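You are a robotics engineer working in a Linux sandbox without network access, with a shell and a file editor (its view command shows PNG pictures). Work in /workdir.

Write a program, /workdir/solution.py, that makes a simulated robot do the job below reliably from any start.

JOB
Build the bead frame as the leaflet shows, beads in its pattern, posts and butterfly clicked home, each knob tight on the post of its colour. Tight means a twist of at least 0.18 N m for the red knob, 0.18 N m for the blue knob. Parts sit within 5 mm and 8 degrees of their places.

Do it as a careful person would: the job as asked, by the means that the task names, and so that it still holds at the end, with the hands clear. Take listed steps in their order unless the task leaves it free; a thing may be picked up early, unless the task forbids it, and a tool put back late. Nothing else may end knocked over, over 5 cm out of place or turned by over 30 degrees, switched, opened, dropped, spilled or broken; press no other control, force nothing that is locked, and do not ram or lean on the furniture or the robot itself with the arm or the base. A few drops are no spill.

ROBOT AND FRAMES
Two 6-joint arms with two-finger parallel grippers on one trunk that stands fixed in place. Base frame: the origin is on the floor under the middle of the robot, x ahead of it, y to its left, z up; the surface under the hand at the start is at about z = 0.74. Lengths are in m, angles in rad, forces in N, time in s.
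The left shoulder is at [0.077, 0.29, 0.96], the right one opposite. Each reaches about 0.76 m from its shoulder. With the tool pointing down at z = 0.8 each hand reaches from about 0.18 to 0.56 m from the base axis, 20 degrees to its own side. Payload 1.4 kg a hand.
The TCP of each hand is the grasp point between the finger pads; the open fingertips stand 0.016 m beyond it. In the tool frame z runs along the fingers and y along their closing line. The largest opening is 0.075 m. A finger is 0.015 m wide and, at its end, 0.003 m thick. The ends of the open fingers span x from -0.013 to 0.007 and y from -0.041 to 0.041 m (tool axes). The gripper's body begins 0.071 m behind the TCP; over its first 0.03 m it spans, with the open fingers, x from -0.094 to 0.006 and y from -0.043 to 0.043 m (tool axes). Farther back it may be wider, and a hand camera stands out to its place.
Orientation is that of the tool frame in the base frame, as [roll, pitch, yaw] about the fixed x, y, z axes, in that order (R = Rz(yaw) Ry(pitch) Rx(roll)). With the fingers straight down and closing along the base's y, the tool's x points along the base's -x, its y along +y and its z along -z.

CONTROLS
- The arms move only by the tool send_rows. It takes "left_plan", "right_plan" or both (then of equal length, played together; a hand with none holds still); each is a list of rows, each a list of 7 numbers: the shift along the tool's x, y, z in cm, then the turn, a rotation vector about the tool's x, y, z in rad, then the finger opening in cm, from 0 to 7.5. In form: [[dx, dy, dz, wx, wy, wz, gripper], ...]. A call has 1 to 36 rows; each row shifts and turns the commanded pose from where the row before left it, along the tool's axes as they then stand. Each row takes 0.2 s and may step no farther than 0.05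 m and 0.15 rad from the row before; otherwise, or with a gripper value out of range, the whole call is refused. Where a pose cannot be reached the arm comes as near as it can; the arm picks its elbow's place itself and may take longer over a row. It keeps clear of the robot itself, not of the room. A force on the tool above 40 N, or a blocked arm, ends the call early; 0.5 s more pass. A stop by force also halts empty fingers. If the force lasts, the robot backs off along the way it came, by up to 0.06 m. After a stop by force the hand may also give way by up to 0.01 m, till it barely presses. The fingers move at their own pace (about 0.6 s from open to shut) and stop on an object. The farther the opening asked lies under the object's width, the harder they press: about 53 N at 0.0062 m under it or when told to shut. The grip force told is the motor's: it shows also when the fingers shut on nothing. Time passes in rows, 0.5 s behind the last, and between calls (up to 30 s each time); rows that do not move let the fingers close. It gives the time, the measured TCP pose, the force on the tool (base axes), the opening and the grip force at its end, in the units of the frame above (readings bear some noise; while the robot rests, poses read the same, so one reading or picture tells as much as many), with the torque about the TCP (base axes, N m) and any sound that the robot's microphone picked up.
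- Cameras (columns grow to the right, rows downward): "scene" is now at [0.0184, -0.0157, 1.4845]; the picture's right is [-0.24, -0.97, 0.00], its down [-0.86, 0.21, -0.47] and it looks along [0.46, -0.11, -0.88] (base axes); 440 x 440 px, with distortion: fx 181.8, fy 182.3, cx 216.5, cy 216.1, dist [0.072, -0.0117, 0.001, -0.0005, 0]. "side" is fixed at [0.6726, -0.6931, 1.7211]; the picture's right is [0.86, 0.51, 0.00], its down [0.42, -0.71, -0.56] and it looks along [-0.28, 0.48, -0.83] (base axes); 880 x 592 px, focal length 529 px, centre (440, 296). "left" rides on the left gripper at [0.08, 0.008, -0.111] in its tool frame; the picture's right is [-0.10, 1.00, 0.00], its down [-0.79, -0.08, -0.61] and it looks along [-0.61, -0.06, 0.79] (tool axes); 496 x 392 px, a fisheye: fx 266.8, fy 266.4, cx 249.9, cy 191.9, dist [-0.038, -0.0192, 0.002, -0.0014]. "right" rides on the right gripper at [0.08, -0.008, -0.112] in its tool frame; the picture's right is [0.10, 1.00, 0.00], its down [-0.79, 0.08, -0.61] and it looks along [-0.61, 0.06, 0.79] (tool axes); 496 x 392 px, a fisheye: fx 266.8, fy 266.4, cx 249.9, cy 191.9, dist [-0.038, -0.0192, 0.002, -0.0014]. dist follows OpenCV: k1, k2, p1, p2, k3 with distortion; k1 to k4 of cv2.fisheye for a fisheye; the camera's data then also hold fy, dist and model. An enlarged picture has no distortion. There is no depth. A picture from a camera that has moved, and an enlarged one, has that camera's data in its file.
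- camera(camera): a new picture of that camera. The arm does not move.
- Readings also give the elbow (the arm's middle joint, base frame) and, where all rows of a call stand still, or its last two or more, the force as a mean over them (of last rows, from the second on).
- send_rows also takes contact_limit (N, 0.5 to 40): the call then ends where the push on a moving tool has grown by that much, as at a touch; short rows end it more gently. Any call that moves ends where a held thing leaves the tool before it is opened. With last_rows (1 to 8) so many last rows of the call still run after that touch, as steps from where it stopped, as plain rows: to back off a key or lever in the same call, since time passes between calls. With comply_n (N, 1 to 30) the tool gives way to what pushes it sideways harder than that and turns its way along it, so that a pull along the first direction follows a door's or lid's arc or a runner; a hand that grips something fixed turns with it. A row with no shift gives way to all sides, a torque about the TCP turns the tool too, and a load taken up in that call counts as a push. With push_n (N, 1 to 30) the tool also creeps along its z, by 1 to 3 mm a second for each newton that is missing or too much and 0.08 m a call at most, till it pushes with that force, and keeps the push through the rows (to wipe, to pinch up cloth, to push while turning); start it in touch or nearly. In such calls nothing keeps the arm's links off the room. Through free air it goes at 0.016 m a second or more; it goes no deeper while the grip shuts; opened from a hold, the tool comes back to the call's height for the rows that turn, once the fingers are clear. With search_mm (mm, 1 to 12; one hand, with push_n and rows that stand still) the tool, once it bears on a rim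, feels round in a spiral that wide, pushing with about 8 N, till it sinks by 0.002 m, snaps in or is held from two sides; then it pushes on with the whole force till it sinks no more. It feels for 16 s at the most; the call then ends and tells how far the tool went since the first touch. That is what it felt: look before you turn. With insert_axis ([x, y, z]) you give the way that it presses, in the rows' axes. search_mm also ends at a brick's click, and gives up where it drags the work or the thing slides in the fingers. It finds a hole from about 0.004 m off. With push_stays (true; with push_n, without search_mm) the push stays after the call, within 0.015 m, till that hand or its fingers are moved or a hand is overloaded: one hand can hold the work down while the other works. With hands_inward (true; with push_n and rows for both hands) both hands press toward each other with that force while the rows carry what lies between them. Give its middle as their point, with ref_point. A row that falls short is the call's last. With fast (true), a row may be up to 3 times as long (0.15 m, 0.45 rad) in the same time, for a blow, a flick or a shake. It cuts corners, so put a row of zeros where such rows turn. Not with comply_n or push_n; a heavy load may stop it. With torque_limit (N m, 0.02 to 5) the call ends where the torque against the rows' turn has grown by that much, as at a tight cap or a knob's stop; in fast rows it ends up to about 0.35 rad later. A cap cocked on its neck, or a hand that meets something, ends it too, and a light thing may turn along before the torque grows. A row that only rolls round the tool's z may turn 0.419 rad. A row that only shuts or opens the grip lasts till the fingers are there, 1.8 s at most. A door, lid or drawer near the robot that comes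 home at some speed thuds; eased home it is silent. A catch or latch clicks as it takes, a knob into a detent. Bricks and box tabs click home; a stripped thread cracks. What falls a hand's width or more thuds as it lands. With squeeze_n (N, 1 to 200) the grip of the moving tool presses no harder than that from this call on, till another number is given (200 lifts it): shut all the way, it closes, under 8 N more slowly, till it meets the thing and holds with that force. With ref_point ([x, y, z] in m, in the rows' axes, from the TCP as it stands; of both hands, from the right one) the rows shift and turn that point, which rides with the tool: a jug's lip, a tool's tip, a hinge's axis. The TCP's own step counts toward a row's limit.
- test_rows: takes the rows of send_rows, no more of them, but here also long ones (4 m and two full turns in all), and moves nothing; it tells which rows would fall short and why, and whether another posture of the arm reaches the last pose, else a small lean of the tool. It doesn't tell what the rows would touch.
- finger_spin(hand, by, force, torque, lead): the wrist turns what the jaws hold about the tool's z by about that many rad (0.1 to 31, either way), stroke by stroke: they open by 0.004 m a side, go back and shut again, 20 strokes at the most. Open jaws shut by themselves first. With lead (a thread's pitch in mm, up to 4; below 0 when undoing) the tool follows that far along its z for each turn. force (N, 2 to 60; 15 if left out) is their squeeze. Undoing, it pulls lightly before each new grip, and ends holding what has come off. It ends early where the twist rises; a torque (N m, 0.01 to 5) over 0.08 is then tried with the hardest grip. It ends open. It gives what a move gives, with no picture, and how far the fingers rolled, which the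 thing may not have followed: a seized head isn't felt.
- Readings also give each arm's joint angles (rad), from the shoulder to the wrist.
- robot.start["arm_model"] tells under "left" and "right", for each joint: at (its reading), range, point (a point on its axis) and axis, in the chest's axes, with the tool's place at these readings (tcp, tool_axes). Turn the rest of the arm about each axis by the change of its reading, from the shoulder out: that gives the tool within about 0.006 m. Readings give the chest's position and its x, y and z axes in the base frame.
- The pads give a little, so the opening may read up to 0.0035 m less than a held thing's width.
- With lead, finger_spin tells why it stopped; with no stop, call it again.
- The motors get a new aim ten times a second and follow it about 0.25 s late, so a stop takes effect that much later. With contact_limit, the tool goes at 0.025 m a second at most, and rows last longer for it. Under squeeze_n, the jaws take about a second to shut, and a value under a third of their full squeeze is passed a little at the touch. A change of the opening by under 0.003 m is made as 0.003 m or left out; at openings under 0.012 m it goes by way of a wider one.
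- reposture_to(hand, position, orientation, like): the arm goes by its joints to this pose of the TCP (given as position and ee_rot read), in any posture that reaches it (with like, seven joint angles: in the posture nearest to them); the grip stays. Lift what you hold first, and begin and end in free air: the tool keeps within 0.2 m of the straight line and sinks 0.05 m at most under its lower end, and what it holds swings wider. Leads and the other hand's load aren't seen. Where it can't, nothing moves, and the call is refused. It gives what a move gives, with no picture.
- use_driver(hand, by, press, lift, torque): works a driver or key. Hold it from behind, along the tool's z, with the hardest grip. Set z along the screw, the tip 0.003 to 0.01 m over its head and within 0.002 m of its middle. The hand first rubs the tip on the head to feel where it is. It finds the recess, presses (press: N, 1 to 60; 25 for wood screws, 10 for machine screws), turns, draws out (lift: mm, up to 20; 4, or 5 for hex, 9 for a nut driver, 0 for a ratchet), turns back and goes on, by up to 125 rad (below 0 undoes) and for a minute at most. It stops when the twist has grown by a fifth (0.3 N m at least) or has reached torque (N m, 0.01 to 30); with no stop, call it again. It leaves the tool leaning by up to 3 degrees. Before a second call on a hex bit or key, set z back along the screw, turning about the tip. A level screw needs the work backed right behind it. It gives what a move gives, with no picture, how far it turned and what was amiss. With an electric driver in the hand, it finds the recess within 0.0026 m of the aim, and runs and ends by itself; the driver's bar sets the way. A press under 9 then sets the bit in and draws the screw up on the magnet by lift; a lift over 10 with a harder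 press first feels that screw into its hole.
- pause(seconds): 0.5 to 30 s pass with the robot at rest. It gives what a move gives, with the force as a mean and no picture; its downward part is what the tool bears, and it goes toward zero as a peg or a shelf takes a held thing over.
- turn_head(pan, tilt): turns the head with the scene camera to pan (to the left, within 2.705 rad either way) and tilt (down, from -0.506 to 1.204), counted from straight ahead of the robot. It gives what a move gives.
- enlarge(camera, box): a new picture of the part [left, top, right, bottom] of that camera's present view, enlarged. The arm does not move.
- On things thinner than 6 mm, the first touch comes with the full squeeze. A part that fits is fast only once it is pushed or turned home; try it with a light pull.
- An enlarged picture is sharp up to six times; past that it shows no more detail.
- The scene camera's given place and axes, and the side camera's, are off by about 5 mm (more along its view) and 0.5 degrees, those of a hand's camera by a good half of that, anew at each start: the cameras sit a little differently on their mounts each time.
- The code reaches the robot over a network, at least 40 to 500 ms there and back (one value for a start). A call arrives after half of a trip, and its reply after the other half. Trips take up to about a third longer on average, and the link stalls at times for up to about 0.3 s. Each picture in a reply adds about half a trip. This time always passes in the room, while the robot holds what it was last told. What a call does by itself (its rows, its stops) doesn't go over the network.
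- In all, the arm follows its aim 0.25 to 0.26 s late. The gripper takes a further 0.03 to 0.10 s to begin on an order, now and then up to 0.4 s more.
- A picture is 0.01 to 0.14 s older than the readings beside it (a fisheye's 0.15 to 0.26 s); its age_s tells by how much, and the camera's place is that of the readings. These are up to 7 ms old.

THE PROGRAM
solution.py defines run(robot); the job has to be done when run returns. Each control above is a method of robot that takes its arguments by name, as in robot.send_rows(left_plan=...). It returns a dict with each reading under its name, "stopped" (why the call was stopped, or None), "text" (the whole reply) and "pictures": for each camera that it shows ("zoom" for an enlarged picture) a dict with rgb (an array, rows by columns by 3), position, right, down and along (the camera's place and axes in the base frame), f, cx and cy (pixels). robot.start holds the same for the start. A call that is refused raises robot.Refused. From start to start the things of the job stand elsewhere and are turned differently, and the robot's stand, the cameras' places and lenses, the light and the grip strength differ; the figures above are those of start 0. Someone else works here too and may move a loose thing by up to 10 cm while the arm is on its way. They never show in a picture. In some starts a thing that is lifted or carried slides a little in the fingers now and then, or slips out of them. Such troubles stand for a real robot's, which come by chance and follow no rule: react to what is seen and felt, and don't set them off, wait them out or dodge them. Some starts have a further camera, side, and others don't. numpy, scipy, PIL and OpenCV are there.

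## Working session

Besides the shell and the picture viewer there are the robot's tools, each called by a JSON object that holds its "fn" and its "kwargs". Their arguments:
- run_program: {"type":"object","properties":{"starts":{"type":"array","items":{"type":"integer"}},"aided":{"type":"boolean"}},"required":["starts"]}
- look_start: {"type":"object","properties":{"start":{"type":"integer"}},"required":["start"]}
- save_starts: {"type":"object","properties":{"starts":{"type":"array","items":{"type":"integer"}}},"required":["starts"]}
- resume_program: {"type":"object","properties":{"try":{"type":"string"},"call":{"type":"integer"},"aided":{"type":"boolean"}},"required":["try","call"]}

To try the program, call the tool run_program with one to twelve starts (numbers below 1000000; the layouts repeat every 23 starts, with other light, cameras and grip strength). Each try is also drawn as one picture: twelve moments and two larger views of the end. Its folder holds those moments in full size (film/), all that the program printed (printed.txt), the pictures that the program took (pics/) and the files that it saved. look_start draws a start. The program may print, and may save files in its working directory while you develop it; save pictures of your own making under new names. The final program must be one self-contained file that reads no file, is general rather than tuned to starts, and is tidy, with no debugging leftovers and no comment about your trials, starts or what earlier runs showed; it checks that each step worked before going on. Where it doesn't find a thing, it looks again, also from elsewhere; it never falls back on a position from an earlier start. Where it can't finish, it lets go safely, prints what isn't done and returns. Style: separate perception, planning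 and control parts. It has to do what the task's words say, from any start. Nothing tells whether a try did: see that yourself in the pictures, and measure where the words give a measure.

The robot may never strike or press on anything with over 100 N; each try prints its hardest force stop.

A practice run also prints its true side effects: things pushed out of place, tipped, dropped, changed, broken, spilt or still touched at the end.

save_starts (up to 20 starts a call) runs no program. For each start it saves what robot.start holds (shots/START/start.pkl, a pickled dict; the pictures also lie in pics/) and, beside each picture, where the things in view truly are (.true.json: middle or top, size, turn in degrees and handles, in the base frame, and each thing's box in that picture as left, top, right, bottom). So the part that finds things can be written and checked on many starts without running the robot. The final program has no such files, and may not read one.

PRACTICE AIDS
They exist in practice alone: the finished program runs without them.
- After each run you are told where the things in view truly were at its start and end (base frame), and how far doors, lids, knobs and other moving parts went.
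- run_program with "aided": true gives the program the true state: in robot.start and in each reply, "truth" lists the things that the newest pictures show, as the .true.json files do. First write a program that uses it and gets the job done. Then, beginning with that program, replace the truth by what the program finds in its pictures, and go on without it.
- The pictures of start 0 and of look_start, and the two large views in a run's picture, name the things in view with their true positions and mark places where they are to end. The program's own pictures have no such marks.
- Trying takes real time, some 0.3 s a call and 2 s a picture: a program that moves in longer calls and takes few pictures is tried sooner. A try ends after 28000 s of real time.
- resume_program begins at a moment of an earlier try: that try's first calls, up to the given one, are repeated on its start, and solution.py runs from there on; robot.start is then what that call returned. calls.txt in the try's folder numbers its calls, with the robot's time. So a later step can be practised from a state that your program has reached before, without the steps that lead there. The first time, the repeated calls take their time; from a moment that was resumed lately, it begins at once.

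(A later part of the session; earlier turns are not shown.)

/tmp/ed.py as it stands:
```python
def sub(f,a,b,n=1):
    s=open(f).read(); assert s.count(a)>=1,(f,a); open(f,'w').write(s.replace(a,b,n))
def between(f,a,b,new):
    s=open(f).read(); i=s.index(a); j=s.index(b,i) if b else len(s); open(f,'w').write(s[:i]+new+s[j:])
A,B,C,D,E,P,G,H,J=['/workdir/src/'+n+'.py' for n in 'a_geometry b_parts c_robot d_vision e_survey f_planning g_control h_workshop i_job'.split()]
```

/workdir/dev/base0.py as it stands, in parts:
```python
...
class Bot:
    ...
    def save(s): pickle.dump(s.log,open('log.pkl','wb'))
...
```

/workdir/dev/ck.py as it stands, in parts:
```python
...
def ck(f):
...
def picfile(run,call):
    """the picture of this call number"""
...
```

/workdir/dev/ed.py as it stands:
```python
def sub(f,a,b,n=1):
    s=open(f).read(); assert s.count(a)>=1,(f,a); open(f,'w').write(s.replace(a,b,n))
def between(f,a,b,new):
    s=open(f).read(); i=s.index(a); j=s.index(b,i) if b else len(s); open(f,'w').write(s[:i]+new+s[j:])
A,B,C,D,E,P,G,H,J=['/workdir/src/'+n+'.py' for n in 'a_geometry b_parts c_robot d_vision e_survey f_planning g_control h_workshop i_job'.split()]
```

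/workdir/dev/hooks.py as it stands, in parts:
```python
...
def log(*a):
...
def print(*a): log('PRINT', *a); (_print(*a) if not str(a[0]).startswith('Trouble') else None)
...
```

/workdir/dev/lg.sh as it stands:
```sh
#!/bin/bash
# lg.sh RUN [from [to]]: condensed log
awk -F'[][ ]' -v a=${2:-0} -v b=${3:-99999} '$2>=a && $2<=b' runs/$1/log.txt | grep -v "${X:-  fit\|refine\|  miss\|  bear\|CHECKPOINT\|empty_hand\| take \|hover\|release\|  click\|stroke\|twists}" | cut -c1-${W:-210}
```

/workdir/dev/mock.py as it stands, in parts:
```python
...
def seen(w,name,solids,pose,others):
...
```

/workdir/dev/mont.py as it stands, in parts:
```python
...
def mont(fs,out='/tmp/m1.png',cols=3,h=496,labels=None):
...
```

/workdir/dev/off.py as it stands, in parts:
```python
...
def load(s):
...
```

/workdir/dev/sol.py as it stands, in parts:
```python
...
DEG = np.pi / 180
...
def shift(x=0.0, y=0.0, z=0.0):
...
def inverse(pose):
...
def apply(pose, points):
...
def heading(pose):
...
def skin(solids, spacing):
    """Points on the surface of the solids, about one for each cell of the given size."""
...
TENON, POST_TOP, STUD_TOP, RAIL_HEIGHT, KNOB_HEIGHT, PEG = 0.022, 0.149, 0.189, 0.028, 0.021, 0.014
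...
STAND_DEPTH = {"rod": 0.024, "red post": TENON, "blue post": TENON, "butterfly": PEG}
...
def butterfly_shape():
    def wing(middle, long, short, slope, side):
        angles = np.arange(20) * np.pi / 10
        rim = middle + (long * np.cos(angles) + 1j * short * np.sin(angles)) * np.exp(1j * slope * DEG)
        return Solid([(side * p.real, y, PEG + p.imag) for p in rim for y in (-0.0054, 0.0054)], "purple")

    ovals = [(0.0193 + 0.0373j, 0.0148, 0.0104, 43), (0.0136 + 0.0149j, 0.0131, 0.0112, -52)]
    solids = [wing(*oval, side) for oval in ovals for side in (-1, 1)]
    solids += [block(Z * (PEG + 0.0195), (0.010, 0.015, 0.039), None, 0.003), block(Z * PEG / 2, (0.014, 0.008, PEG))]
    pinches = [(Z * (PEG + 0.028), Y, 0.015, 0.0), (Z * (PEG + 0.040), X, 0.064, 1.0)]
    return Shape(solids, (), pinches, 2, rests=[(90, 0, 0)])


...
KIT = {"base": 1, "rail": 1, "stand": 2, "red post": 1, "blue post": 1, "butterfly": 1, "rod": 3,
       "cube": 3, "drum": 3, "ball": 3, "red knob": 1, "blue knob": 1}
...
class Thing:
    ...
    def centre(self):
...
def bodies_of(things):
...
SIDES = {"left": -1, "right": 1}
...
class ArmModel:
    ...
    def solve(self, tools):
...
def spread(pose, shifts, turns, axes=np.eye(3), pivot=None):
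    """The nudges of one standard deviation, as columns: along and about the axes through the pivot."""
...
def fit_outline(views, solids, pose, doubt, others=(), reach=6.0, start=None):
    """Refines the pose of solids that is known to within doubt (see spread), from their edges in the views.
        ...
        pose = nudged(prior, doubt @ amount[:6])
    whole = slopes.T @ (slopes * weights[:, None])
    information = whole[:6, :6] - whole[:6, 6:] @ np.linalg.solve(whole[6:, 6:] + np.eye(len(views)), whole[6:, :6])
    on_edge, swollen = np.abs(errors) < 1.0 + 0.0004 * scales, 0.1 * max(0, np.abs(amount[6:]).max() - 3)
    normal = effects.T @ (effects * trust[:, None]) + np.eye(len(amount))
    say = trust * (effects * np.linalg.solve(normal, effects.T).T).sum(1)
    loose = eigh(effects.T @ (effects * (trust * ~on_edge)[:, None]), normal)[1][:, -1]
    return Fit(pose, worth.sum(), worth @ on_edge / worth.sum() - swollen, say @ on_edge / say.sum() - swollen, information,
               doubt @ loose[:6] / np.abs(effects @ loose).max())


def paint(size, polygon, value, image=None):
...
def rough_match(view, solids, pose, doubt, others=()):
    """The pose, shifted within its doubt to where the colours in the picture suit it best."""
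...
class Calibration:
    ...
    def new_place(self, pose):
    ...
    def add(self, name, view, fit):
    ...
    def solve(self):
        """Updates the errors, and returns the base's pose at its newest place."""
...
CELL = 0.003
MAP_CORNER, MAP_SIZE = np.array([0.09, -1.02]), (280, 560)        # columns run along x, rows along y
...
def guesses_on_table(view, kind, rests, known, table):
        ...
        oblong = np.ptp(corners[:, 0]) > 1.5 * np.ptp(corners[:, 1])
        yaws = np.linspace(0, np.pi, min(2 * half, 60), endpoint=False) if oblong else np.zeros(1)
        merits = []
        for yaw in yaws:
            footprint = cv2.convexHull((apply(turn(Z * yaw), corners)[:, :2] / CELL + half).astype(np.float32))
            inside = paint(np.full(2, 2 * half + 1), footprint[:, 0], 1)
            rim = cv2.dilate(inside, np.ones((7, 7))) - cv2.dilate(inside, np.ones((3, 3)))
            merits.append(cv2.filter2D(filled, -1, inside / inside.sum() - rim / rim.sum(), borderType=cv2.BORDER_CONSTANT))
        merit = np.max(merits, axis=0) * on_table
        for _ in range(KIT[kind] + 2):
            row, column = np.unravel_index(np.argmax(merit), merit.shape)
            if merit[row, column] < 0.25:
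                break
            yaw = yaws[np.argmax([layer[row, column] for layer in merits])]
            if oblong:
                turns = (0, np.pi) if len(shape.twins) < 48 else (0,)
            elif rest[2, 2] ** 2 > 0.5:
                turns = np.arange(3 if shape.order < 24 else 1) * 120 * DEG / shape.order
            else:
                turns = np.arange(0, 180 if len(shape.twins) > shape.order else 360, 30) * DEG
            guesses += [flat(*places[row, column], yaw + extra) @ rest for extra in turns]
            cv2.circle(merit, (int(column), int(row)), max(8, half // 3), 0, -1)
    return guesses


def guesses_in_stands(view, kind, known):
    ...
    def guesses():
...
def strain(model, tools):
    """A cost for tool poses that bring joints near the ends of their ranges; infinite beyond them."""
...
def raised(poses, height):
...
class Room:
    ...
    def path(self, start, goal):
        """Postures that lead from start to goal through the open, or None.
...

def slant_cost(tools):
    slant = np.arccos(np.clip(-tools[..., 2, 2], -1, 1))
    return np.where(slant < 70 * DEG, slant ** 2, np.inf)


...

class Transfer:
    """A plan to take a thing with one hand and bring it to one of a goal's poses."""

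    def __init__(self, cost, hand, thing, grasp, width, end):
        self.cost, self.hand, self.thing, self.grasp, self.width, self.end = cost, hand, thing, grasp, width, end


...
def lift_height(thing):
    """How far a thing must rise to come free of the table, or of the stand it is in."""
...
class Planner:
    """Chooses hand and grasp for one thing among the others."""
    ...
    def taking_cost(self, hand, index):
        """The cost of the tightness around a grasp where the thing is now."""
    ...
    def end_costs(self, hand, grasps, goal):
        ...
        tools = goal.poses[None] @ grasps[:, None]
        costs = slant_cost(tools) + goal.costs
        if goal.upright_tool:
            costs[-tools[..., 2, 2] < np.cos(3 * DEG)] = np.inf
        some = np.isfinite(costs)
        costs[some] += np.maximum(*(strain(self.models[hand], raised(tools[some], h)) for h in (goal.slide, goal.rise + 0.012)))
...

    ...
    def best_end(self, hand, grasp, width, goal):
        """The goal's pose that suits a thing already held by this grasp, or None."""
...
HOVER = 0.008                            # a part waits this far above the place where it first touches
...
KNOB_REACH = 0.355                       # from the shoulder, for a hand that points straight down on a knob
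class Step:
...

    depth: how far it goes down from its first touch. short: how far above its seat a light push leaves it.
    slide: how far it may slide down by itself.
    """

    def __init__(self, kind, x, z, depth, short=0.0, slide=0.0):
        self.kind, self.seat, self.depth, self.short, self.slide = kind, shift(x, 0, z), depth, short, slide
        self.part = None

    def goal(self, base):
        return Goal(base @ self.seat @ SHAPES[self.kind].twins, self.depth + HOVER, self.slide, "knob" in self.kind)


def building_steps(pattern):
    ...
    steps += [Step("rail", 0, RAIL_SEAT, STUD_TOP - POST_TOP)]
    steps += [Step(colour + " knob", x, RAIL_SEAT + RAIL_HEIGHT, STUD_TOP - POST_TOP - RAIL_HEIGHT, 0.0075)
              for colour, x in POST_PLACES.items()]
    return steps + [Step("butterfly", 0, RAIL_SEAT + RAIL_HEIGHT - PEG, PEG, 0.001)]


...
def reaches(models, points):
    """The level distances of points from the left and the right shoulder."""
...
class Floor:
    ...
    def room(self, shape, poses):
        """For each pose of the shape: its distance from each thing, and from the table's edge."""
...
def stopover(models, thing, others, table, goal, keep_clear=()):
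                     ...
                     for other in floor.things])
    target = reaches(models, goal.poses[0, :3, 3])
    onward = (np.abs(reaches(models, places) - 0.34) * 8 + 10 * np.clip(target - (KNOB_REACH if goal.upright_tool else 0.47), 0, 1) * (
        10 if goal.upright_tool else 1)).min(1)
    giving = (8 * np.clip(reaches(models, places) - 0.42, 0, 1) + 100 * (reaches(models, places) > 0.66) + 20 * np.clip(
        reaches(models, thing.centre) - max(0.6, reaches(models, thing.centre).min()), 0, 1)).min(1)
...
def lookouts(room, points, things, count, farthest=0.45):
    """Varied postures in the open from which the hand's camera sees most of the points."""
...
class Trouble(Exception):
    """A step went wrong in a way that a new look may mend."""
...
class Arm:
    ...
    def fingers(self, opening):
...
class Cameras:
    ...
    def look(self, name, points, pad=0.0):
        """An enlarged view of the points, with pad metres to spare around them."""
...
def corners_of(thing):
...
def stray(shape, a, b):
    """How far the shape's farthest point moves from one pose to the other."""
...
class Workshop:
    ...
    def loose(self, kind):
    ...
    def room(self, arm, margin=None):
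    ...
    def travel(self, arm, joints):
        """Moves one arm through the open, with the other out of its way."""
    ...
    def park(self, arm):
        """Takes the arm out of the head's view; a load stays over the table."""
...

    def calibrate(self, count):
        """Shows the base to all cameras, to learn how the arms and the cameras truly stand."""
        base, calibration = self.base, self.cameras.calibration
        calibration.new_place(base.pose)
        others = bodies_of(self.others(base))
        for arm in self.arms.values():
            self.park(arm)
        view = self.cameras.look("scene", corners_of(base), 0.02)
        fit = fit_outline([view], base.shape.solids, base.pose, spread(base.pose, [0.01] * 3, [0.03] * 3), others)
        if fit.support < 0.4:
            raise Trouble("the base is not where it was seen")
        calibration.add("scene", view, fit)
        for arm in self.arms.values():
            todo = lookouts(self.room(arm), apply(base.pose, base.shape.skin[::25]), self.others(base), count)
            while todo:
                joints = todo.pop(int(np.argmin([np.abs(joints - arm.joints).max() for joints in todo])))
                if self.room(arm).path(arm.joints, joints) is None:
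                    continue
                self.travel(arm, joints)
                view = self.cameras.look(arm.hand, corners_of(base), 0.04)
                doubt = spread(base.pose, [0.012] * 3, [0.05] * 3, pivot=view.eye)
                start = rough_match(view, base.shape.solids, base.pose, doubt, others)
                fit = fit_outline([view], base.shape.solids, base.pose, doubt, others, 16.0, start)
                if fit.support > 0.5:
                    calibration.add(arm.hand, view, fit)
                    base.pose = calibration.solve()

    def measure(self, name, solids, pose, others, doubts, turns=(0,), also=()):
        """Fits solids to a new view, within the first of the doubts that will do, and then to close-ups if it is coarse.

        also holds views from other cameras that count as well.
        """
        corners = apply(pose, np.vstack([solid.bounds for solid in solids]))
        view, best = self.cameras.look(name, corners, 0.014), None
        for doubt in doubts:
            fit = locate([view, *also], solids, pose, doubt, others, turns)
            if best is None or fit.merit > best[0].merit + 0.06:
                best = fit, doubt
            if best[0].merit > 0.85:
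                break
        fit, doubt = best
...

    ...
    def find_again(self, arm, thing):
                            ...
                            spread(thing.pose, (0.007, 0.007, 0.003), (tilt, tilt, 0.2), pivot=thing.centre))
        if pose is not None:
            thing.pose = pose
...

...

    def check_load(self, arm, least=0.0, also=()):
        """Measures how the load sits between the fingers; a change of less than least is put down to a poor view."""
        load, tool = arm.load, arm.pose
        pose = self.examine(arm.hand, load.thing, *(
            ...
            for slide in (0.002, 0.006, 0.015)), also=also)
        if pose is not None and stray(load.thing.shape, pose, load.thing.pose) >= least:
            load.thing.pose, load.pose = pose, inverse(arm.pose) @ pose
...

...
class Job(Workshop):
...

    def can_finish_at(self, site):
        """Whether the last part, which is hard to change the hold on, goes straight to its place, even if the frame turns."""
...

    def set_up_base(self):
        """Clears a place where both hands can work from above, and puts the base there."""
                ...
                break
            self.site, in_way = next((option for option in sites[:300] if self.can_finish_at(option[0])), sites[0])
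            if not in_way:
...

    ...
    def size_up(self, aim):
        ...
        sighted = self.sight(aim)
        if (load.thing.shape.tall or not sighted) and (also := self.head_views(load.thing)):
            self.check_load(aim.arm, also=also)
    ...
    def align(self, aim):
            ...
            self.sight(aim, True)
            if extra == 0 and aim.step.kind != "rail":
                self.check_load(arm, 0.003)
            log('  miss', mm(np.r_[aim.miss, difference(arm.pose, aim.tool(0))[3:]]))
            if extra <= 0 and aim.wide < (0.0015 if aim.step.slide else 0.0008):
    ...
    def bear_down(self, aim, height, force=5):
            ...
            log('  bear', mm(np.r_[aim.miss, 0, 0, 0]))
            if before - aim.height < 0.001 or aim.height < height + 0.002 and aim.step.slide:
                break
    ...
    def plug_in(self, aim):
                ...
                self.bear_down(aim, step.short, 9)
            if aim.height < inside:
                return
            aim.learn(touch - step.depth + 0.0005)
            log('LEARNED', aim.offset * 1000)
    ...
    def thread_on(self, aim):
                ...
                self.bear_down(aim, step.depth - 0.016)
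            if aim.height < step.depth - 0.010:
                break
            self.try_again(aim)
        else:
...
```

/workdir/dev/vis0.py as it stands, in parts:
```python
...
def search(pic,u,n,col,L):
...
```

```bash
cd /workdir/dev && export PYTHONPATH=.:$PYTHONPATH && cat > e1.py <<'E'
from ed import *
# A
between(H,'    def calibrate(self, count):','    def measure(','''    def calibrate(self, count):
        """Shows the base to all cameras, to learn how the arms and the cameras truly stand."""
        base, calibration = self.base, self.cameras.calibration
        others = bodies_of(self.others(base))
        for arm in self.arms.values():
            self.park(arm)
        overview = self.cameras.look("scene", corners_of(base), 0.02)
        first = fit_outline([overview], base.shape.solids, base.pose, spread(base.pose, [0.01] * 3, [0.03] * 3), others)
        if first.support < 0.5:
            raise Trouble("the base is not where it was seen")
        calibration.new_place(base.pose)
        calibration.add("scene", overview, first)

        def unmoved():
            again = self.cameras.look("scene", corners_of(base), 0.02)
            pose = again.pose @ inverse(overview.pose) @ first.pose
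            fit = fit_outline([again], base.shape.solids, pose, spread(pose, [0.0003] * 3, [0.001] * 3), others, 2.0)
            log('  unmoved', round(fit.merit, 2), round(first.merit, 2), fit.seen)
            return fit.seen > 60 and fit.merit > 0.8 * first.merit

        for arm in self.arms.values():
            todo = lookouts(self.room(arm), apply(base.pose, base.shape.skin[::25]), self.others(base), count)
            while todo:
                joints = todo.pop(int(np.argmin([np.abs(joints - arm.joints).max() for joints in todo])))
                if self.room(arm).path(arm.joints, joints) is None:
                    continue
                self.travel(arm, joints)
                view = self.cameras.look(arm.hand, corners_of(base), 0.04)
                if not unmoved():
                    self.park(arm)
                    if not unmoved():
                        raise Trouble("the base has been moved")
                doubt = spread(base.pose, [0.012] * 3, [0.05] * 3, pivot=view.eye)
                start = rough_match(view, base.shape.solids, base.pose, doubt, others)
                fit = fit_outline([view], base.shape.solids, base.pose, doubt, others, 16.0, start)
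                if fit.support > 0.5:
                    calibration.add(arm.hand, view, fit)
                    base.pose = calibration.solve()

''')
# B
sub(E,"        merit = np.max(merits, axis=0) * on_table\n        for _ in range(KIT[kind] + 2):","        merit = np.max(merits, axis=0) * on_table\n        for _ in range(KIT[kind] + 3):")
sub(E,"            cv2.circle(merit, (int(column), int(row)), max(8, half // 3), 0, -1)\n","""            cv2.circle(merit, (int(column), int(row)), max(8, half // 3), 0, -1)
            footprint = (apply(guesses[-1] @ inverse(rest), corners)[:, :2] - MAP_CORNER) / CELL
            paint(MAP_SIZE, cv2.convexHull(footprint.astype(np.float32))[:, 0], 0, merit)
""")
# J
sub(D,"doubt @ loose[:6] / np.abs(effects @ loose).max())","doubt @ loose[:6] / max(np.abs(effects @ loose).max(), 1e-6))")
E
python3 e1.py; cd ..; ./build.sh -n; ls runs/038_start84 | grep -n "ball" | head -40; X=CHECKP W=170 dev/lg.sh 038_start84 726 790
```

```text
32:f0132_ball.jpg
33:f0134_ball.jpg
34:f0143_ball.jpg
35:f0150_ball.jpg
36:f0154_ball.jpg
37:f0157_ball.jpg
38:f0166_ball.jpg
39:f0173_ball.jpg
72:f0416_ball.jpg
73:f0419_ball.jpg
74:f0428_ball.jpg
77:f0439_ball.jpg
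79:f0447_ball.jpg
110:f0593_ball.jpg
111:f0596_ball.jpg
112:f0605_ball.jpg
115:f0614_ball.jpg
117:f0622_ball.jpg
142:f0730_ball.jpg
143:f0733_ball.jpg
144:f0741_ball.jpg
147:f0751_ball.jpg
149:f0764_ball.jpg
151:f0768_ball.jpg
153:f0773_ball.jpg
155:f0778_ball.jpg
157:f0792_ball.jpg
158:f0795_ball.jpg
159:f0804_ball.jpg
162:f0816_ball.jpg
164:f0827_ball.jpg
[726 999s]   fit drum 1 (0.4 0.5 -3.1 | -0.0 0.2 -1.5) sup 1.00 mer 1.00 n 92
[726 999s] RESULT drum (0.5 0.5 -3.1 | 0.0 0.0 0.0)
[726 999s] BUILD 11 ball
[726 999s] empty_hand
[726 999s]   plan right ball [ 0.419 -0.458  0.759] slant 20 cost 0.7 to [0.331 0.1   0.854]
[726 999s] take right
[730 1010s]   fit ball 1 (-0.1 -2.8 -0.2 | 0.0 0.0 0.6) sup 1.00 mer 1.00 n 136
[733 1013s]   fit ball 1 (-0.3 -1.1 0.1 | -0.0 -0.0 -0.1) sup 1.00 mer 1.00 n 137
[739 1021s] hover right ball
[741 1027s]   fit ball 1 (-0.3 0.1 2.1 | -0.0 -0.0 0.0) sup 0.63 mer 0.64 n 109
[741 1027s]   fit ball 1 (-0.5 -0.2 2.4 | -0.1 0.0 0.0) sup 0.63 mer 0.63 n 110
[741 1027s]   fit ball 1 (-3.6 -5.5 3.4 | -17.5 10.3 -0.2) sup 0.74 mer 0.71 n 106
[742 1027s]   fit base 1 (-0.4 -1.0 0.2 | -0.2 0.1 -0.0) sup 0.98 mer 0.98 n 135
[743 1027s]   refine base 1 (-0.2 -0.7 0.3 | 0.2 0.1 0.1) sup 0.89 mer 0.92 n 223 z 0.7405
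[744 1027s]   fit rod 1 (-0.2 -0.2 0.1 | -1.4 0.5 0.0) sup 0.99 mer 0.98 n 68
[748 1032s]   refine base 1 (-0.1 -0.8 0.4 | -0.2 -0.2 -0.1) sup 0.81 mer 0.84 n 178 z 0.7410
[748 1032s]   miss (0.1 -1.2 85.2 | 0.5 0.0 0.3)
[750 1034s]   refine base 1 (-1.1 1.3 -0.2 | -0.0 -0.0 0.2) sup 0.83 mer 0.85 n 193 z 0.7408
[751 1034s]   fit ball 1 (0.4 0.5 0.1 | 0.2 -0.1 -0.0) sup 0.68 mer 0.66 n 107
[751 1034s]   fit ball 1 (0.5 0.7 0.1 | 0.3 -0.2 -0.0) sup 0.69 mer 0.68 n 108
[751 1034s]   fit ball 1 (0.5 0.7 0.1 | 0.3 -0.2 -0.0) sup 0.69 mer 0.68 n 108
[751 1034s]   miss (0.6 -1.4 79.6 | 0.3 0.2 -0.1)
[753 1036s]   refine base 1 (-0.2 0.2 0.1 | -0.0 0.0 0.0) sup 0.84 mer 0.87 n 201 z 0.7409
[753 1036s]   miss (-0.3 0.4 76.8 | 0.1 0.0 0.0)
[754 1040s]   bear (3.7 5.6 68.1 | 0.0 0.0 0.0)
[755 1042s]   bear (4.2 6.1 68.1 | 0.0 0.0 0.0)
[756 1055s]   call send_rows right {'push_n': 6, 'search_mm': 6} F [-0.5, -1.6, 1.0] w 0.0407 the right tool went since the first touch: [0.0051, 0.007, -0.0099] / stoppe
[757 1057s]   bear (12.0 17.0 57.8 | 0.0 0.0 0.0)
[758 1058s]   bear (13.7 18.5 57.3 | 0.0 0.0 0.0)
[759 1061s]   release (9.2 10.3 21.8 | 0.0 0.0 0.0) 0.017
[760 1062s]   call send_rows right {} F [-2.0, -2.4, 0.8] w 0.0526 heard: thud
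[762 1064s]   fit base 1 (1.6 -2.5 0.4 | 0.2 -0.1 -0.0) sup 0.91 mer 0.92 n 92
[763 1064s]   refine base 1 (-0.5 2.1 0.1 | -0.5 0.1 -0.1) sup 0.87 mer 0.90 n 196 z 0.7405
[764 1064s]   fit ball 1 (5.7 -12.8 -5.3 | 0.0 0.0 0.2) sup 0.14 mer 0.15 n 77
[764 1064s]   fit ball 1 (3.7 -17.0 -4.1 | 0.0 -0.1 -12.7) sup 0.14 mer 0.15 n 92
[766 1068s]   fit base 1 (0.1 0.2 0.3 | -0.2 0.1 -0.2) sup 0.92 mer 0.90 n 96
[767 1068s]   refine base 1 (-0.2 -0.4 -0.1 | 0.2 0.3 0.2) sup 0.80 mer 0.85 n 147 z 0.7402
[768 1068s]   fit ball 1 (0.0 0.0 0.0 | 0.0 0.0 0.0) sup 0.00 mer 0.00 n 111
[768 1068s]   fit ball 1 (21.0 23.6 3.6 | -0.0 0.0 0.0) sup 0.00 mer 0.00 n 90
[770 1072s]   fit base 1 (-0.6 1.1 -0.5 | 0.0 0.1 0.2) sup 0.91 mer 0.90 n 201
[772 1072s]   refine base 2 (-0.3 0.1 0.4 | -0.2 0.0 -0.1) sup 0.90 mer 0.91 n 309 z 0.7399
[773 1072s]   fit ball 1 (0.0 0.0 0.0 | 0.0 0.0 0.0) sup 0.00 mer 0.00 n 100
[773 1072s]   fit ball 1 (-2.4 35.6 4.2 | 0.0 0.0 -0.3) sup 0.00 mer 0.00 n 89
[775 1080s]   fit base 1 (2.0 -0.8 -0.6 | 0.2 0.0 0.1) sup 0.97 mer 0.97 n 227
[777 1080s]   refine base 2 (-0.1 0.1 0.6 | -0.1 0.1 -0.0) sup 0.99 mer 0.99 n 411 z 0.7401
[778 1080s]   fit ball 1 (0.0 0.0 0.0 | 0.0 0.0 0.0) sup 0.00 mer 0.00 n 120
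[778 1080s]   fit ball 1 (18.0 23.4 3.4 | -0.0 0.0 -0.0) sup 0.00 mer 0.00 n 38
[778 1080s] PRINT Trouble: the ball is not in its place.
[778 1080s] recover
[779 1083s] look_again
[788 1091s]   fit base 1 (-0.6 1.0 -0.2 | -0.0 -0.0 -0.0) sup 0.69 mer 0.70 n 467
[788 1091s]   fit base 1 (-0.6 1.0 -0.2 | -0.0 -0.0 -0.0) sup 0.70 mer 0.70 n 467
[788 1091s]   fit base 1 (-0.6 1.0 -0.2 | -0.0 -0.0 -12.0) sup 0.70 mer 0.70 n 467
[788 1091s]   fit base 1 (-0.6 1.0 -0.2 | -0.0 -0.0 12.0) sup 0.70 mer 0.70 n 467
[788 1091s]   fit base 1 (-11.3 -0.2 0.1 | -0.0 -0.0 -13.5) sup 0.20 mer 0.19 n 455
[788 1091s]   fit base 1 (-1.1 1.2 -0.0 | 0.0 -0.0 10.3) sup 0.20 mer 0.19 n 452
[788 1091s]   fit base 1 (-1.3 1.1 0.1 | 0.0 0.0 4.9) sup 0.17 mer 0.17 n 433
[788 1091s]   fit base 1 (-1.2 1.0 -0.2 | 0.0 0.0 -1.2) sup 0.17 mer 0.16 n 424
[788 1091s]   fit base 1 (0.3 -0.4 -0.2 | -0.0 -0.0 0.0) sup 0.70 mer 0.70 n 467
[788 1091s]   fit base 1 (0.2 -0.3 -0.1 | -0.0 -0.1 0.0) sup 0.47 mer 0.47 n 458
[788 1091s]   fit base 1 (-1.2 -8.0 0.0 | -0.0 0.0 -0.4) sup 0.13 mer 0.13 n 518
[788 1091s]   fit base 1 (-1.2 -8.0 0.1 | -0.0 0.0 -0.4) sup 0.13 mer 0.13 n 516
[788 1091s]   fit base 1 (0.3 -63.4 -0.2 | -0.0 -0.0 0.0) sup 0.70 mer 0.70 n 467
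[788 1091s]   fit base 1 (0.2 -63.3 -0.1 | -0.0 -0.1 0.1) sup 0.48 mer 0.47 n 458
[788 1091s]   gone [] new [('ball', [0.452, 0.235, 0.762], 90, np.float64(0.97))] missing [] base [0.3303 0.0356] 90.0
[788 1091s] BUILD 11 ball
[788 1091s] empty_hand
[788 1091s]   plan left ball [0.452 0.235 0.762] slant 30 cost 2.0 to [0.33  0.1   0.889]
[788 1091s] take left
```

```bash
cd /workdir/dev && export PYTHONPATH=.:$PYTHONPATH && cat > t21.py <<'E'
from ck import *
fs=[picfile('038_start84',c)+'.png' for c in (741,751)]+['/workdir/runs/038_start84/f0741_ball.jpg']
mont([np.array(Image.open(f).convert('RGB')) for f in fs],3,496) if 0 else print(*fs)
E
python3 mont.py 3 496 $(python3 t21.py); python3 wins.py 038 | cut -c1-200 | head -40
```

```text
038_start71 116 rod [0.76, 0.83] [-0.  -0.2 -1.9] [ 9.   1.  -1.8] 0.6 -3.4 -3.3 n 97 95
038_start71 1281 butterfly [0.51, 0.76, 0.82] [-2.4  0.4  5.2] [-8.4  3.9 11. ] 4.6 9.6 -0.7 n 178 179
038_start74 543 cube [0.78, 0.96] [-0.9 -3.9 -8.5] [ -0.6   1.3 -10.7] 7.2 0.3 -0.1 n 163 159
038_start74 1396 butterfly [0.77, 0.84, 0.74] [-0.6 -3.   4.2] [ -0.3 -11.4   4.7] -7.9 1.1 0.4 n 83 85
038_start74 1460 butterfly [0.57, 0.64, 0.8] [-1.5  2.2  7.6] [-1.5 14.9  6.5] 3.5 -0.4 -0.2 n 69 35
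038_start74 1491 butterfly [0.42, 0.42, 0.74] [ 0.1 -0.2  1.5] [ 0.  18.3  5.1] 1.5 -0.0 -0.1 n 43 17
038_start74 1518 butterfly [0.53, 0.71] [-17.1   3.3  -3.7] [-23.4   6.1   2.5] 1.8 4.4 -4.0 n 91 101
038_start74 1526 butterfly [0.45, 0.6] [-1.1  0.3 -0.7] [-1.   2.3  3.5] 2.2 0.1 1.0 n 106 111
038_start74 1535 butterfly [0.48, 0.7, 0.85] [-0.3  0.9  0.8] [ -1.4 -10.2  -0.9] -19.9 1.6 -0.2 n 84 63
038_start74 1540 butterfly [0.79, 0.79, 0.86] [-0.9 -0.8  0.7] [-1.2 -0.6 -2.7] -8.5 0.4 -0.0 n 65 66
038_start74 1574 butterfly [0.82, 0.84, 0.92] [-0.2  0.5  0.8] [0.4 3.4 4.9] 11.2 -0.4 -0.2 n 50 50
038_start74 1592 butterfly [0.36, 0.48, 0.46] [-1.   0.9  1.3] [ 0.3 -6.2  9. ] -0.7 -0.6 -0.1 n 58 74
038_start74 1690 butterfly [0.29, 0.51] [-10.5  -8.4  -0.6] [-21.4  -2.    2.1] 2.5 -1.2 4.3 n 102 114
038_start74 1696 butterfly [0.55, 0.65] [-0.8  0.7  0.8] [-1.4  2.   3.8] 1.7 0.1 0.4 n 104 112
038_start74 1705 butterfly [0.59, 0.68, 0.88] [-0.7  0.5  2.1] [ -0.6 -13.7   1. ] -21.9 1.0 0.0 n 82 58
038_start74 1710 butterfly [0.72, 0.73, 0.83] [0.1 0.5 1.2] [-0.1  7.3  0.4] 3.4 -0.1 -0.2 n 73 61
038_start74 1794 butterfly [0.21, 0.27, 0.54] [-0.4 -1.3 -3. ] [ 2.2  6.4 16. ] 24.2 -1.5 -2.1 n 68 76
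038_start74 1809 butterfly [0.61, 0.6, 0.72] [0.1 3.3 3. ] [ -2.1 -18.2 -18.6] -12.0 2.5 0.6 n 60 62
038_start74 1958 butterfly [0.69, 0.73, 0.79] [-1.  -0.2 -0.8] [ 1.8 -1.2 -3.4] -0.6 -1.3 0.2 n 75 78
038_start74 2084 butterfly [0.48, 0.59] [-3.3  1.5 -1.2] [-3.1  5.2  4. ] 2.2 -3.6 -1.2 n 104 110
038_start76 382 drum [0.84, 0.92] [ 0.1  1.1 -0.1] [-0.2  4.  -1.2] 0.3 0.2 -21.8 n 142 144
038_start76 394 drum [0.52, 0.45, 0.7] [ 0.8 -1.1  3.3] [ 1.7 -2.7  0.7] 8.3 5.4 0.2 n 103 99
038_start76 596 drum [0.1, 1.0] [-23.1   5.7   6.2] [-42.   13.2   3.8] 0.0 0.2 -1.0 n 131 70
038_start76 716 red post [0.18, 0.23, 0.92] [ 3.2  0.5 -0.2] [ 74.  -15.   11.4] -7.2 -34.2 1.7 n 49 18
038_start76 841 blue post [0.42, 0.64] [ 4.4 22.3 13.2] [ 3.5 12.8 17.8] -1.3 -5.9 -14.9 n 55 74
038_start76 856 blue post [0.28, 0.62] [0.5 9.1 3.4] [ 1.6 -0.8  5.3] -0.7 -1.2 -16.5 n 105 127
038_start76 870 blue post [0.29, 0.64] [1.7 2.  0.7] [ 1.6 -5.7  2.2] -0.2 0.4 -17.4 n 111 124
038_start76 883 blue post [0.67, 0.94] [ 3.9 -6.6 -2.2] [ 3.5 -6.7 -9.1] -6.2 8.7 -14.7 n 76 73
038_start77 176 rod [0.54, 0.71, 0.75] [-0.4 -0.5 -0.1] [ -7.  -13.8  13.2] -10.0 5.7 -0.1 n 54 80
038_start77 190 rod [0.67, 0.84, 0.86] [ 0.6 -0.5  0.2] [ 4.4  7.3 -4.9] 1.7 -1.2 -0.0 n 124 124
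038_start77 205 rod [0.81, 0.9] [-0.4  0.2  0.6] [-3.4 -7.9 12.5] -7.2 3.6 0.1 n 17 86
038_start77 220 rod [0.75, 0.89] [1.3 2.  0.3] [ 1.   1.2 -2.9] 0.7 -0.2 -0.0 n 130 102
038_start77 235 rod [0.42, 0.96] [ 0.6 -0.8  1.5] [ 2.   3.3 -3.6] 0.5 -0.7 0.0 n 24 57
038_start77 252 rod [0.62, 0.98] [-2.2 -1.4 -0.4] [ -4.7 -13.5   1.6] -6.0 2.6 0.0 n 93 62
038_start77 325 rod [0.77, 0.9] [ 0.4 -0.2 -1.8] [ 2.5  2.2 -1.1] 1.8 -2.1 -0.0 n 51 37
038_start79 786 rail [0.59, 1.0] [17.4 -0.7 10.4] [16.4 -9.4 14.6] -0.9 0.5 0.3 n 266 270
038_start84 536 drum [0.54, 0.65, 0.65] [0.1 0.4 1.3] [ 2.  -2.4 -6.6] 8.3 8.4 -0.1 n 109 100
038_start84 741 ball [0.64, 0.63, 0.71] [-0.3  0.1  2.1] [-3.6 -5.5  3.4] -17.5 10.3 -0.2 n 109 106
```

View /tmp/m1.png

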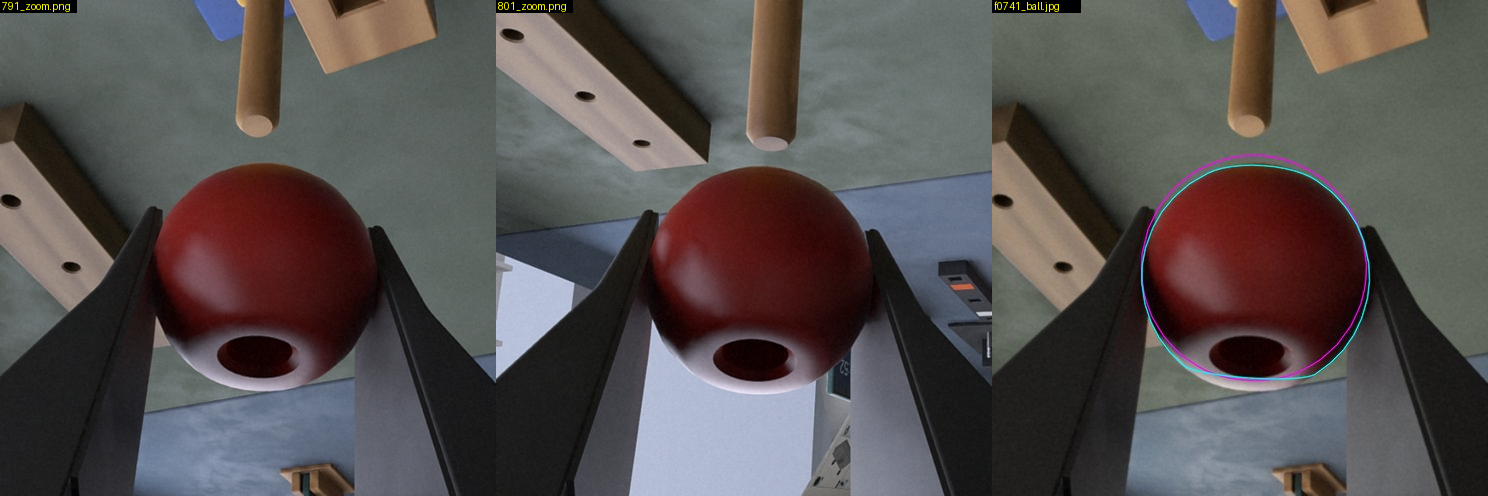

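```bash
cd /workdir/dev && export PYTHONPATH=.:$PYTHONPATH && cat > t21.py <<'E'
from ck import *
import re
ims=[]
for s in (71,74,76,77,79,80,84):
    run=f'038_start{s}';L=open(f'/workdir/runs/{run}/log.txt').read().split('\n');seen=set()
    for i,l in enumerate(L):
        m=re.search(r'hover \w+ (ball|drum|cube)',l)
        if m and m[1] not in seen:
            seen.add(m[1]);c=int(next(k for k in L[i+1:] if ' fit ' in k).split()[0][1:])
            ims.append(np.array(Image.open(picfile(run,c)+'.png').convert('RGB').crop((90,110,410,430)).resize((220,220))))
Image.fromarray(np.vstack([np.hstack(ims[k::3]) for k in range(3)])).save('/tmp/m1.png')
E
python3 t21.py
```

```text
(no output)
```

View /tmp/m1.png

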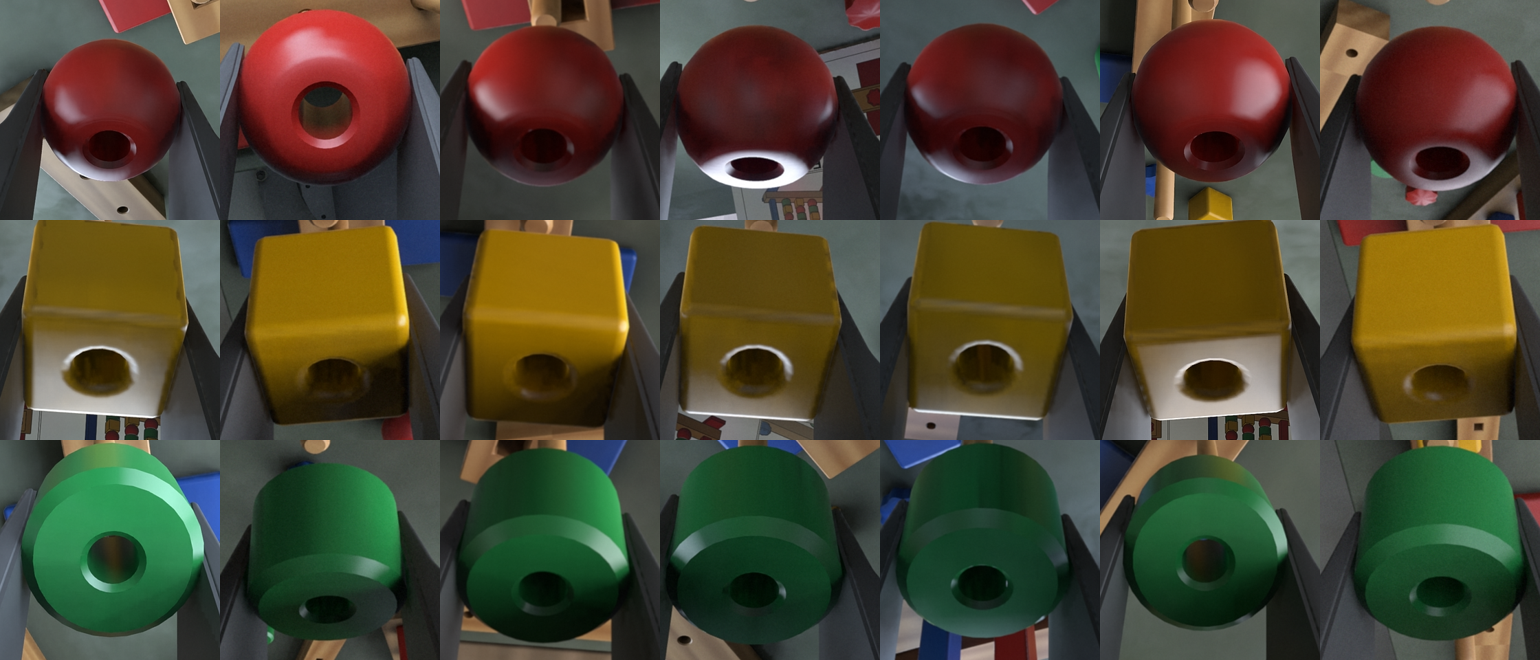

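```bash
cd /workdir/dev && export PYTHONPATH=.:$PYTHONPATH && cat > t22.py <<'E'
from ck import *
for f in ('038_start77/ck1574','038_start74/ck1352','038_start71/ck1199'):
    w=ck(f'/workdir/runs/{f}.pkl');t=w.loose('butterfly')[0];st=w.steps[-1];g=st.goal(w.base.pose)
    print(f,'fly',t.centre.round(3),'yaw',round(heading(t.pose)/DEG),'reach',reaches(w.models,t.centre),'base',w.base.pose[:2,3],round(heading(w.base.pose)/DEG),'reach',reaches(w.models,w.base.pose[:3,3]))
    P=Planner(w.models,t,w.others(t));tools=t.pose@P.grasps
    for h in SIDES:
        c=P.costs+slant_cost(tools);u=np.flatnonzero(np.isfinite(c))
        c[u]+=np.maximum(*(strain(w.models[h],raised(tools[u],z)) for z in (0,lift_height(t))));u=u[np.isfinite(c[u])]
        tk=[i for i in u if P.taking_cost(h,i)<np.inf]
        d=lambda i:('body' if P.widths[i]<.02 else 'tips',round(np.degrees(np.arccos(-tools[i,2,2]))))
        print(' ',h,'takeable',sorted({d(i) for i in tk}))
        print('     placeable',sorted({d(i) for i in tk if P.best_end(h,P.grasps[i],P.widths[i],g) is not None}))
        al=[i for i in np.flatnonzero(P.costs<1.1) if tools[i,2,2]<-.4 and P.best_end(h,P.grasps[i],P.widths[i],g) is not None]
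        print('     any placeable',sorted({d(i) for i in al}))
E
python3 t22.py
```

```text
038_start77/ck1574 fly [ 0.46  -0.79   0.788] yaw 96 reach [1.1629 0.6486] base [ 0.3653 -0.3334] 91 reach [0.7041 0.3123]
  left takeable []
     placeable []
     any placeable []
  right takeable [('body', 45), ('body', 50), ('body', 55)]
     placeable []
     any placeable [('body', 0), ('body', 5), ('body', 10), ('body', 15), ('body', 20), ('body', 25), ('body', 30), ('body', 35), ('body', 40), ('tips', 5), ('tips', 10), ('tips', 15), ('tips', 20), ('tips', 25), ('tips', 30), ('tips', 35), ('tips', 40), ('tips', 45), ('tips', 50), ('tips', 55)]
038_start74/ck1352 fly [ 0.579 -0.585  0.788] yaw 109 reach [1.0265 0.5927] base [0.3493 0.0069] -93 reach [0.4118 0.4217]
  left takeable []
     placeable []
     any placeable [('body', 15), ('body', 20), ('body', 25), ('body', 30), ('body', 35), ('body', 40), ('body', 45), ('tips', 15), ('tips', 20), ('tips', 25), ('tips', 30), ('tips', 35), ('tips', 40), ('tips', 45), ('tips', 50), ('tips', 55), ('tips', 60), ('tips', 65)]
  right takeable [('body', 35), ('body', 40), ('body', 45), ('body', 50), ('body', 55), ('tips', 40), ('tips', 45), ('tips', 50), ('tips', 55), ('tips', 60), ('tips', 65), ('tips', 70)]
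     placeable [('body', 35), ('body', 40), ('body', 45), ('body', 50), ('tips', 40), ('tips', 45), ('tips', 50), ('tips', 55), ('tips', 60), ('tips', 65), ('tips', 70)]
     any placeable [('body', 15), ('body', 20), ('body', 25), ('body', 30), ('body', 35), ('body', 40), ('body', 45), ('tips', 20), ('tips', 25), ('tips', 30), ('tips', 35), ('tips', 40), ('tips', 45), ('tips', 50), ('tips', 55), ('tips', 60), ('tips', 65)]
038_start71/ck1199 fly [ 0.465 -0.716  0.788] yaw 112 reach [1.0946 0.5803] base [ 0.377  -0.2943] -92 reach [0.6757 0.3171]
  left takeable []
     placeable []
     any placeable []
  right takeable [('body', 25), ('body', 30), ('body', 35), ('body', 40), ('body', 45), ('body', 50), ('body', 55), ('tips', 45), ('tips', 50), ('tips', 55), ('tips', 60), ('tips', 65), ('tips', 70)]
     placeable []
     any placeable [('body', 0), ('body', 5), ('body', 10), ('body', 15), ('body', 20), ('body', 25), ('body', 30), ('body', 35), ('tips', 5), ('tips', 10), ('tips', 15), ('tips', 20), ('tips', 25), ('tips', 30), ('tips', 35), ('tips', 40), ('tips', 45), ('tips', 50), ('tips', 55)]
```

```bash
cd /workdir/dev && export PYTHONPATH=.:$PYTHONPATH && cat > e2.py <<'E'
from ed import *
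# C
sub(B,"pinches, 2, rests=[(90, 0, 0)])","pinches, 2, rests=[(0, 0, 0), (90, 0, 0)])")
between(P,'def slant_cost(tools):','class Transfer:','''def slant_cost(tools, most=70 * DEG):
    slant = np.arccos(np.clip(-tools[..., 2, 2], -1, 1))
    return np.where(slant < most, slant ** 2, np.inf)


class Goal:
    """Where a part is to go: its equal end poses, and how far above them it comes in.

    slide: how far it may slide down by itself. slant: how far from straight down the hand may point.
    """

    def __init__(self, poses, rise, slide=0.0, slant=70 * DEG):
        self.poses, self.rise, self.slide, self.slant = np.array(poses), rise, slide, slant


''')
sub(P,"""        costs = slant_cost(tools) + goal.costs
        if goal.upright_tool:
            costs[-tools[..., 2, 2] < np.cos(3 * DEG)] = np.inf
""","""        costs = slant_cost(tools, goal.slant)
""")
sub(P,'''    slide: how far it may slide down by itself.
    """

    def __init__(self, kind, x, z, depth, short=0.0, slide=0.0):
        self.kind, self.seat, self.depth, self.short, self.slide = kind, shift(x, 0, z), depth, short, slide
        self.part = None
''','''    slide and slant are those of its goal.
    """

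    def __init__(self, kind, x, z, depth, short=0.0, slide=0.0, slant=70 * DEG):
        self.kind, self.seat, self.depth, self.short = kind, shift(x, 0, z), depth, short
        self.slide, self.slant, self.part = slide, slant, None
''')
sub(P,'self.depth + HOVER, self.slide, "knob" in self.kind)','self.depth + HOVER, self.slide, self.slant)')
sub(P,"STUD_TOP - POST_TOP - RAIL_HEIGHT, 0.0075)","STUD_TOP - POST_TOP - RAIL_HEIGHT, 0.0075, slant=3 * DEG)")
sub(P,"RAIL_HEIGHT - PEG, PEG, 0.001)]","RAIL_HEIGHT - PEG, PEG, 0.001, slant=33 * DEG)]")
sub(P,"""    target = reaches(models, goal.poses[0, :3, 3])
    onward = (np.abs(reaches(models, places) - 0.34) * 8 + 10 * np.clip(target - (KNOB_REACH if goal.upright_tool else 0.47), 0, 1) * (
        10 if goal.upright_tool else 1)).min(1)
""","""    target = reaches(models, goal.poses[0, :3, 3])
    beyond = 100 * (target - KNOB_REACH) if goal.slant < 0.1 else 10 * (target - 0.47)
    onward = (8 * np.abs(reaches(models, places) - 0.34) + np.maximum(beyond, 0)).min(1)
""")
between(J,'    def can_finish_at(','    def set_up_base(','')
sub(J,"self.site, in_way = next((option for option in sites[:300] if self.can_finish_at(option[0])), sites[0])","self.site, in_way = sites[0]")
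# D
sub(H,"if best is None or fit.merit > best[0].merit + 0.06:","if best is None or fit.merit > (best[0].merit + 1) / 2 or fit.support > 0.5 > best[0].support:")
sub(J,"""            if extra == 0 and aim.step.kind != "rail":
                self.check_load(arm, 0.003)
""","")
between(H,"    def check_load(self, arm, least=0.0, also=()):","        load, tool = arm.load",'''    def check_load(self, arm, also=()):
        """Measures how the load sits between the fingers."""
''')
sub(H,"        if pose is not None and stray(load.thing.shape, pose, load.thing.pose) >= least:","        if pose is not None:")
sub(J,"if (load.thing.shape.tall or not sighted) and","if (load.thing.kind in STAND_DEPTH or not sighted) and")
sub(J,"""            if aim.height < step.depth - 0.010:
                break
""","""            if aim.height < step.depth - 0.010 and aim.wide < 0.010:
                break
""")
sub(J,"""            if before - aim.height < 0.001 or aim.height < height + 0.002 and aim.step.slide:""",
"""            if before - aim.height < 0.001 or aim.wide > 0.010 or aim.height < height + 0.002 and aim.step.slide:""")
sub(J,"""            if aim.height < inside:
                return
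""","""            if aim.height < inside and aim.wide < 0.010:
                return
""")
E
python3 e2.py; grep -n "upright_tool\|\.costs" ../src/*.py; cd ..; grep -h "bear (" runs/038_start{79,80,84,77}/log.txt | awk '{gsub(/[()]/,"");print sqrt($4*$4+$5*$5)}' | sort -n | awk '{a[NR]=$1}END{print NR,a[int(NR*.5)],a[int(NR*.8)],a[int(NR*.9)],a[int(NR*.95)],a[NR]}'
```

```text
../src/f_planning.py:205:        self.grasps, self.costs = grasps.copy(), costs + np.where(rises < 0.007, 500 * rises, np.inf)
../src/f_planning.py:208:            self.costs = self.costs + 2.0 * (np.einsum("nij,ij->n", self.grasps[:, :3, :3], failed[:3, :3]) > 2.85)
../src/f_planning.py:255:            costs = self.costs + slant_cost(tools)
172 1 1.82483 4.18688 6.71193 23.0204
```

```bash
cd /workdir; for s in 71 74 76 77 79 80 84; do grep -B1 -h "release\|  click 9\|RESULT rod\|RESULT rail\|stroke.*False 0.08" runs/038_start$s/log.txt >/dev/null; awk -v s=$s '/BUILD/{k=$5" "$6} /bear \(/{l=$0;gsub(/[()]/,"",l);split(l,a," ");w=sqrt(a[4]^2+a[5]^2); if(w>5) print s,k,$1,w,a[6]}' runs/038_start$s/log.txt; done | head -70
```

```text
71 rod  [195 5.39351 -1.0
71 drum  [541 8.15966 64.0
71 butterfly  [1251 5.70351 5.9
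71 butterfly  [1252 6.93542 5.9
71 butterfly  [1253 10.9041 1.6
71 butterfly  [1254 13.6297 0.7
71 butterfly  [1304 8.31505 6.3
71 butterfly  [1305 11.407 5.1
71 butterfly  [1306 12.5016 4.3
71 butterfly  [1307 18.3175 2.0
71 butterfly  [1308 22.0057 -0.2
71 butterfly  [1309 25.3126 -2.3
71 butterfly  [1310 27.2149 -3.9
71 butterfly  [1311 29.7242 -5.5
74 butterfly  [1456 5.79741 8.9
74 butterfly  [1554 7.13863 8.0
74 butterfly  [1555 7.39797 7.8
74 butterfly  [1654 5.44059 26.0
74 butterfly  [1730 6.37887 13.1
74 butterfly  [1731 7.37631 12.4
74 butterfly  [1733 9.74064 10.1
74 butterfly  [1788 5.52268 19.4
74 butterfly  [1820 21.3785 19.9
74 butterfly  [1822 21.0297 18.4
76 drum  [408 7.07107 96.7
76 red post [713 27.044 26.7
76 blue post [948 5.84637 14.5
76 blue post [949 6.91158 15.0
76 blue post [950 9.5 0.5
76 blue post [951 9.91262 -0.0
77 rod  [186 8.32346 33.8
77 rod  [216 8.76641 35.2
77 rod  [246 5.54707 21.9
77 rod  [248 10.6508 21.0
77 drum  [495 6.9029 135.2
79 rod  [243 5.34603 16.1
79 rod  [244 5.36004 -1.4
79 rod  [245 6.47765 -2.2
79 rod  [298 6.38905 4.6
79 rod  [299 8.82383 4.0
84 drum  [562 8.31986 100.7
84 ball  [754 6.71193 68.1
84 ball  [755 7.40608 68.1
84 ball  [757 20.8087 57.8
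84 ball  [758 23.0204 57.3
```

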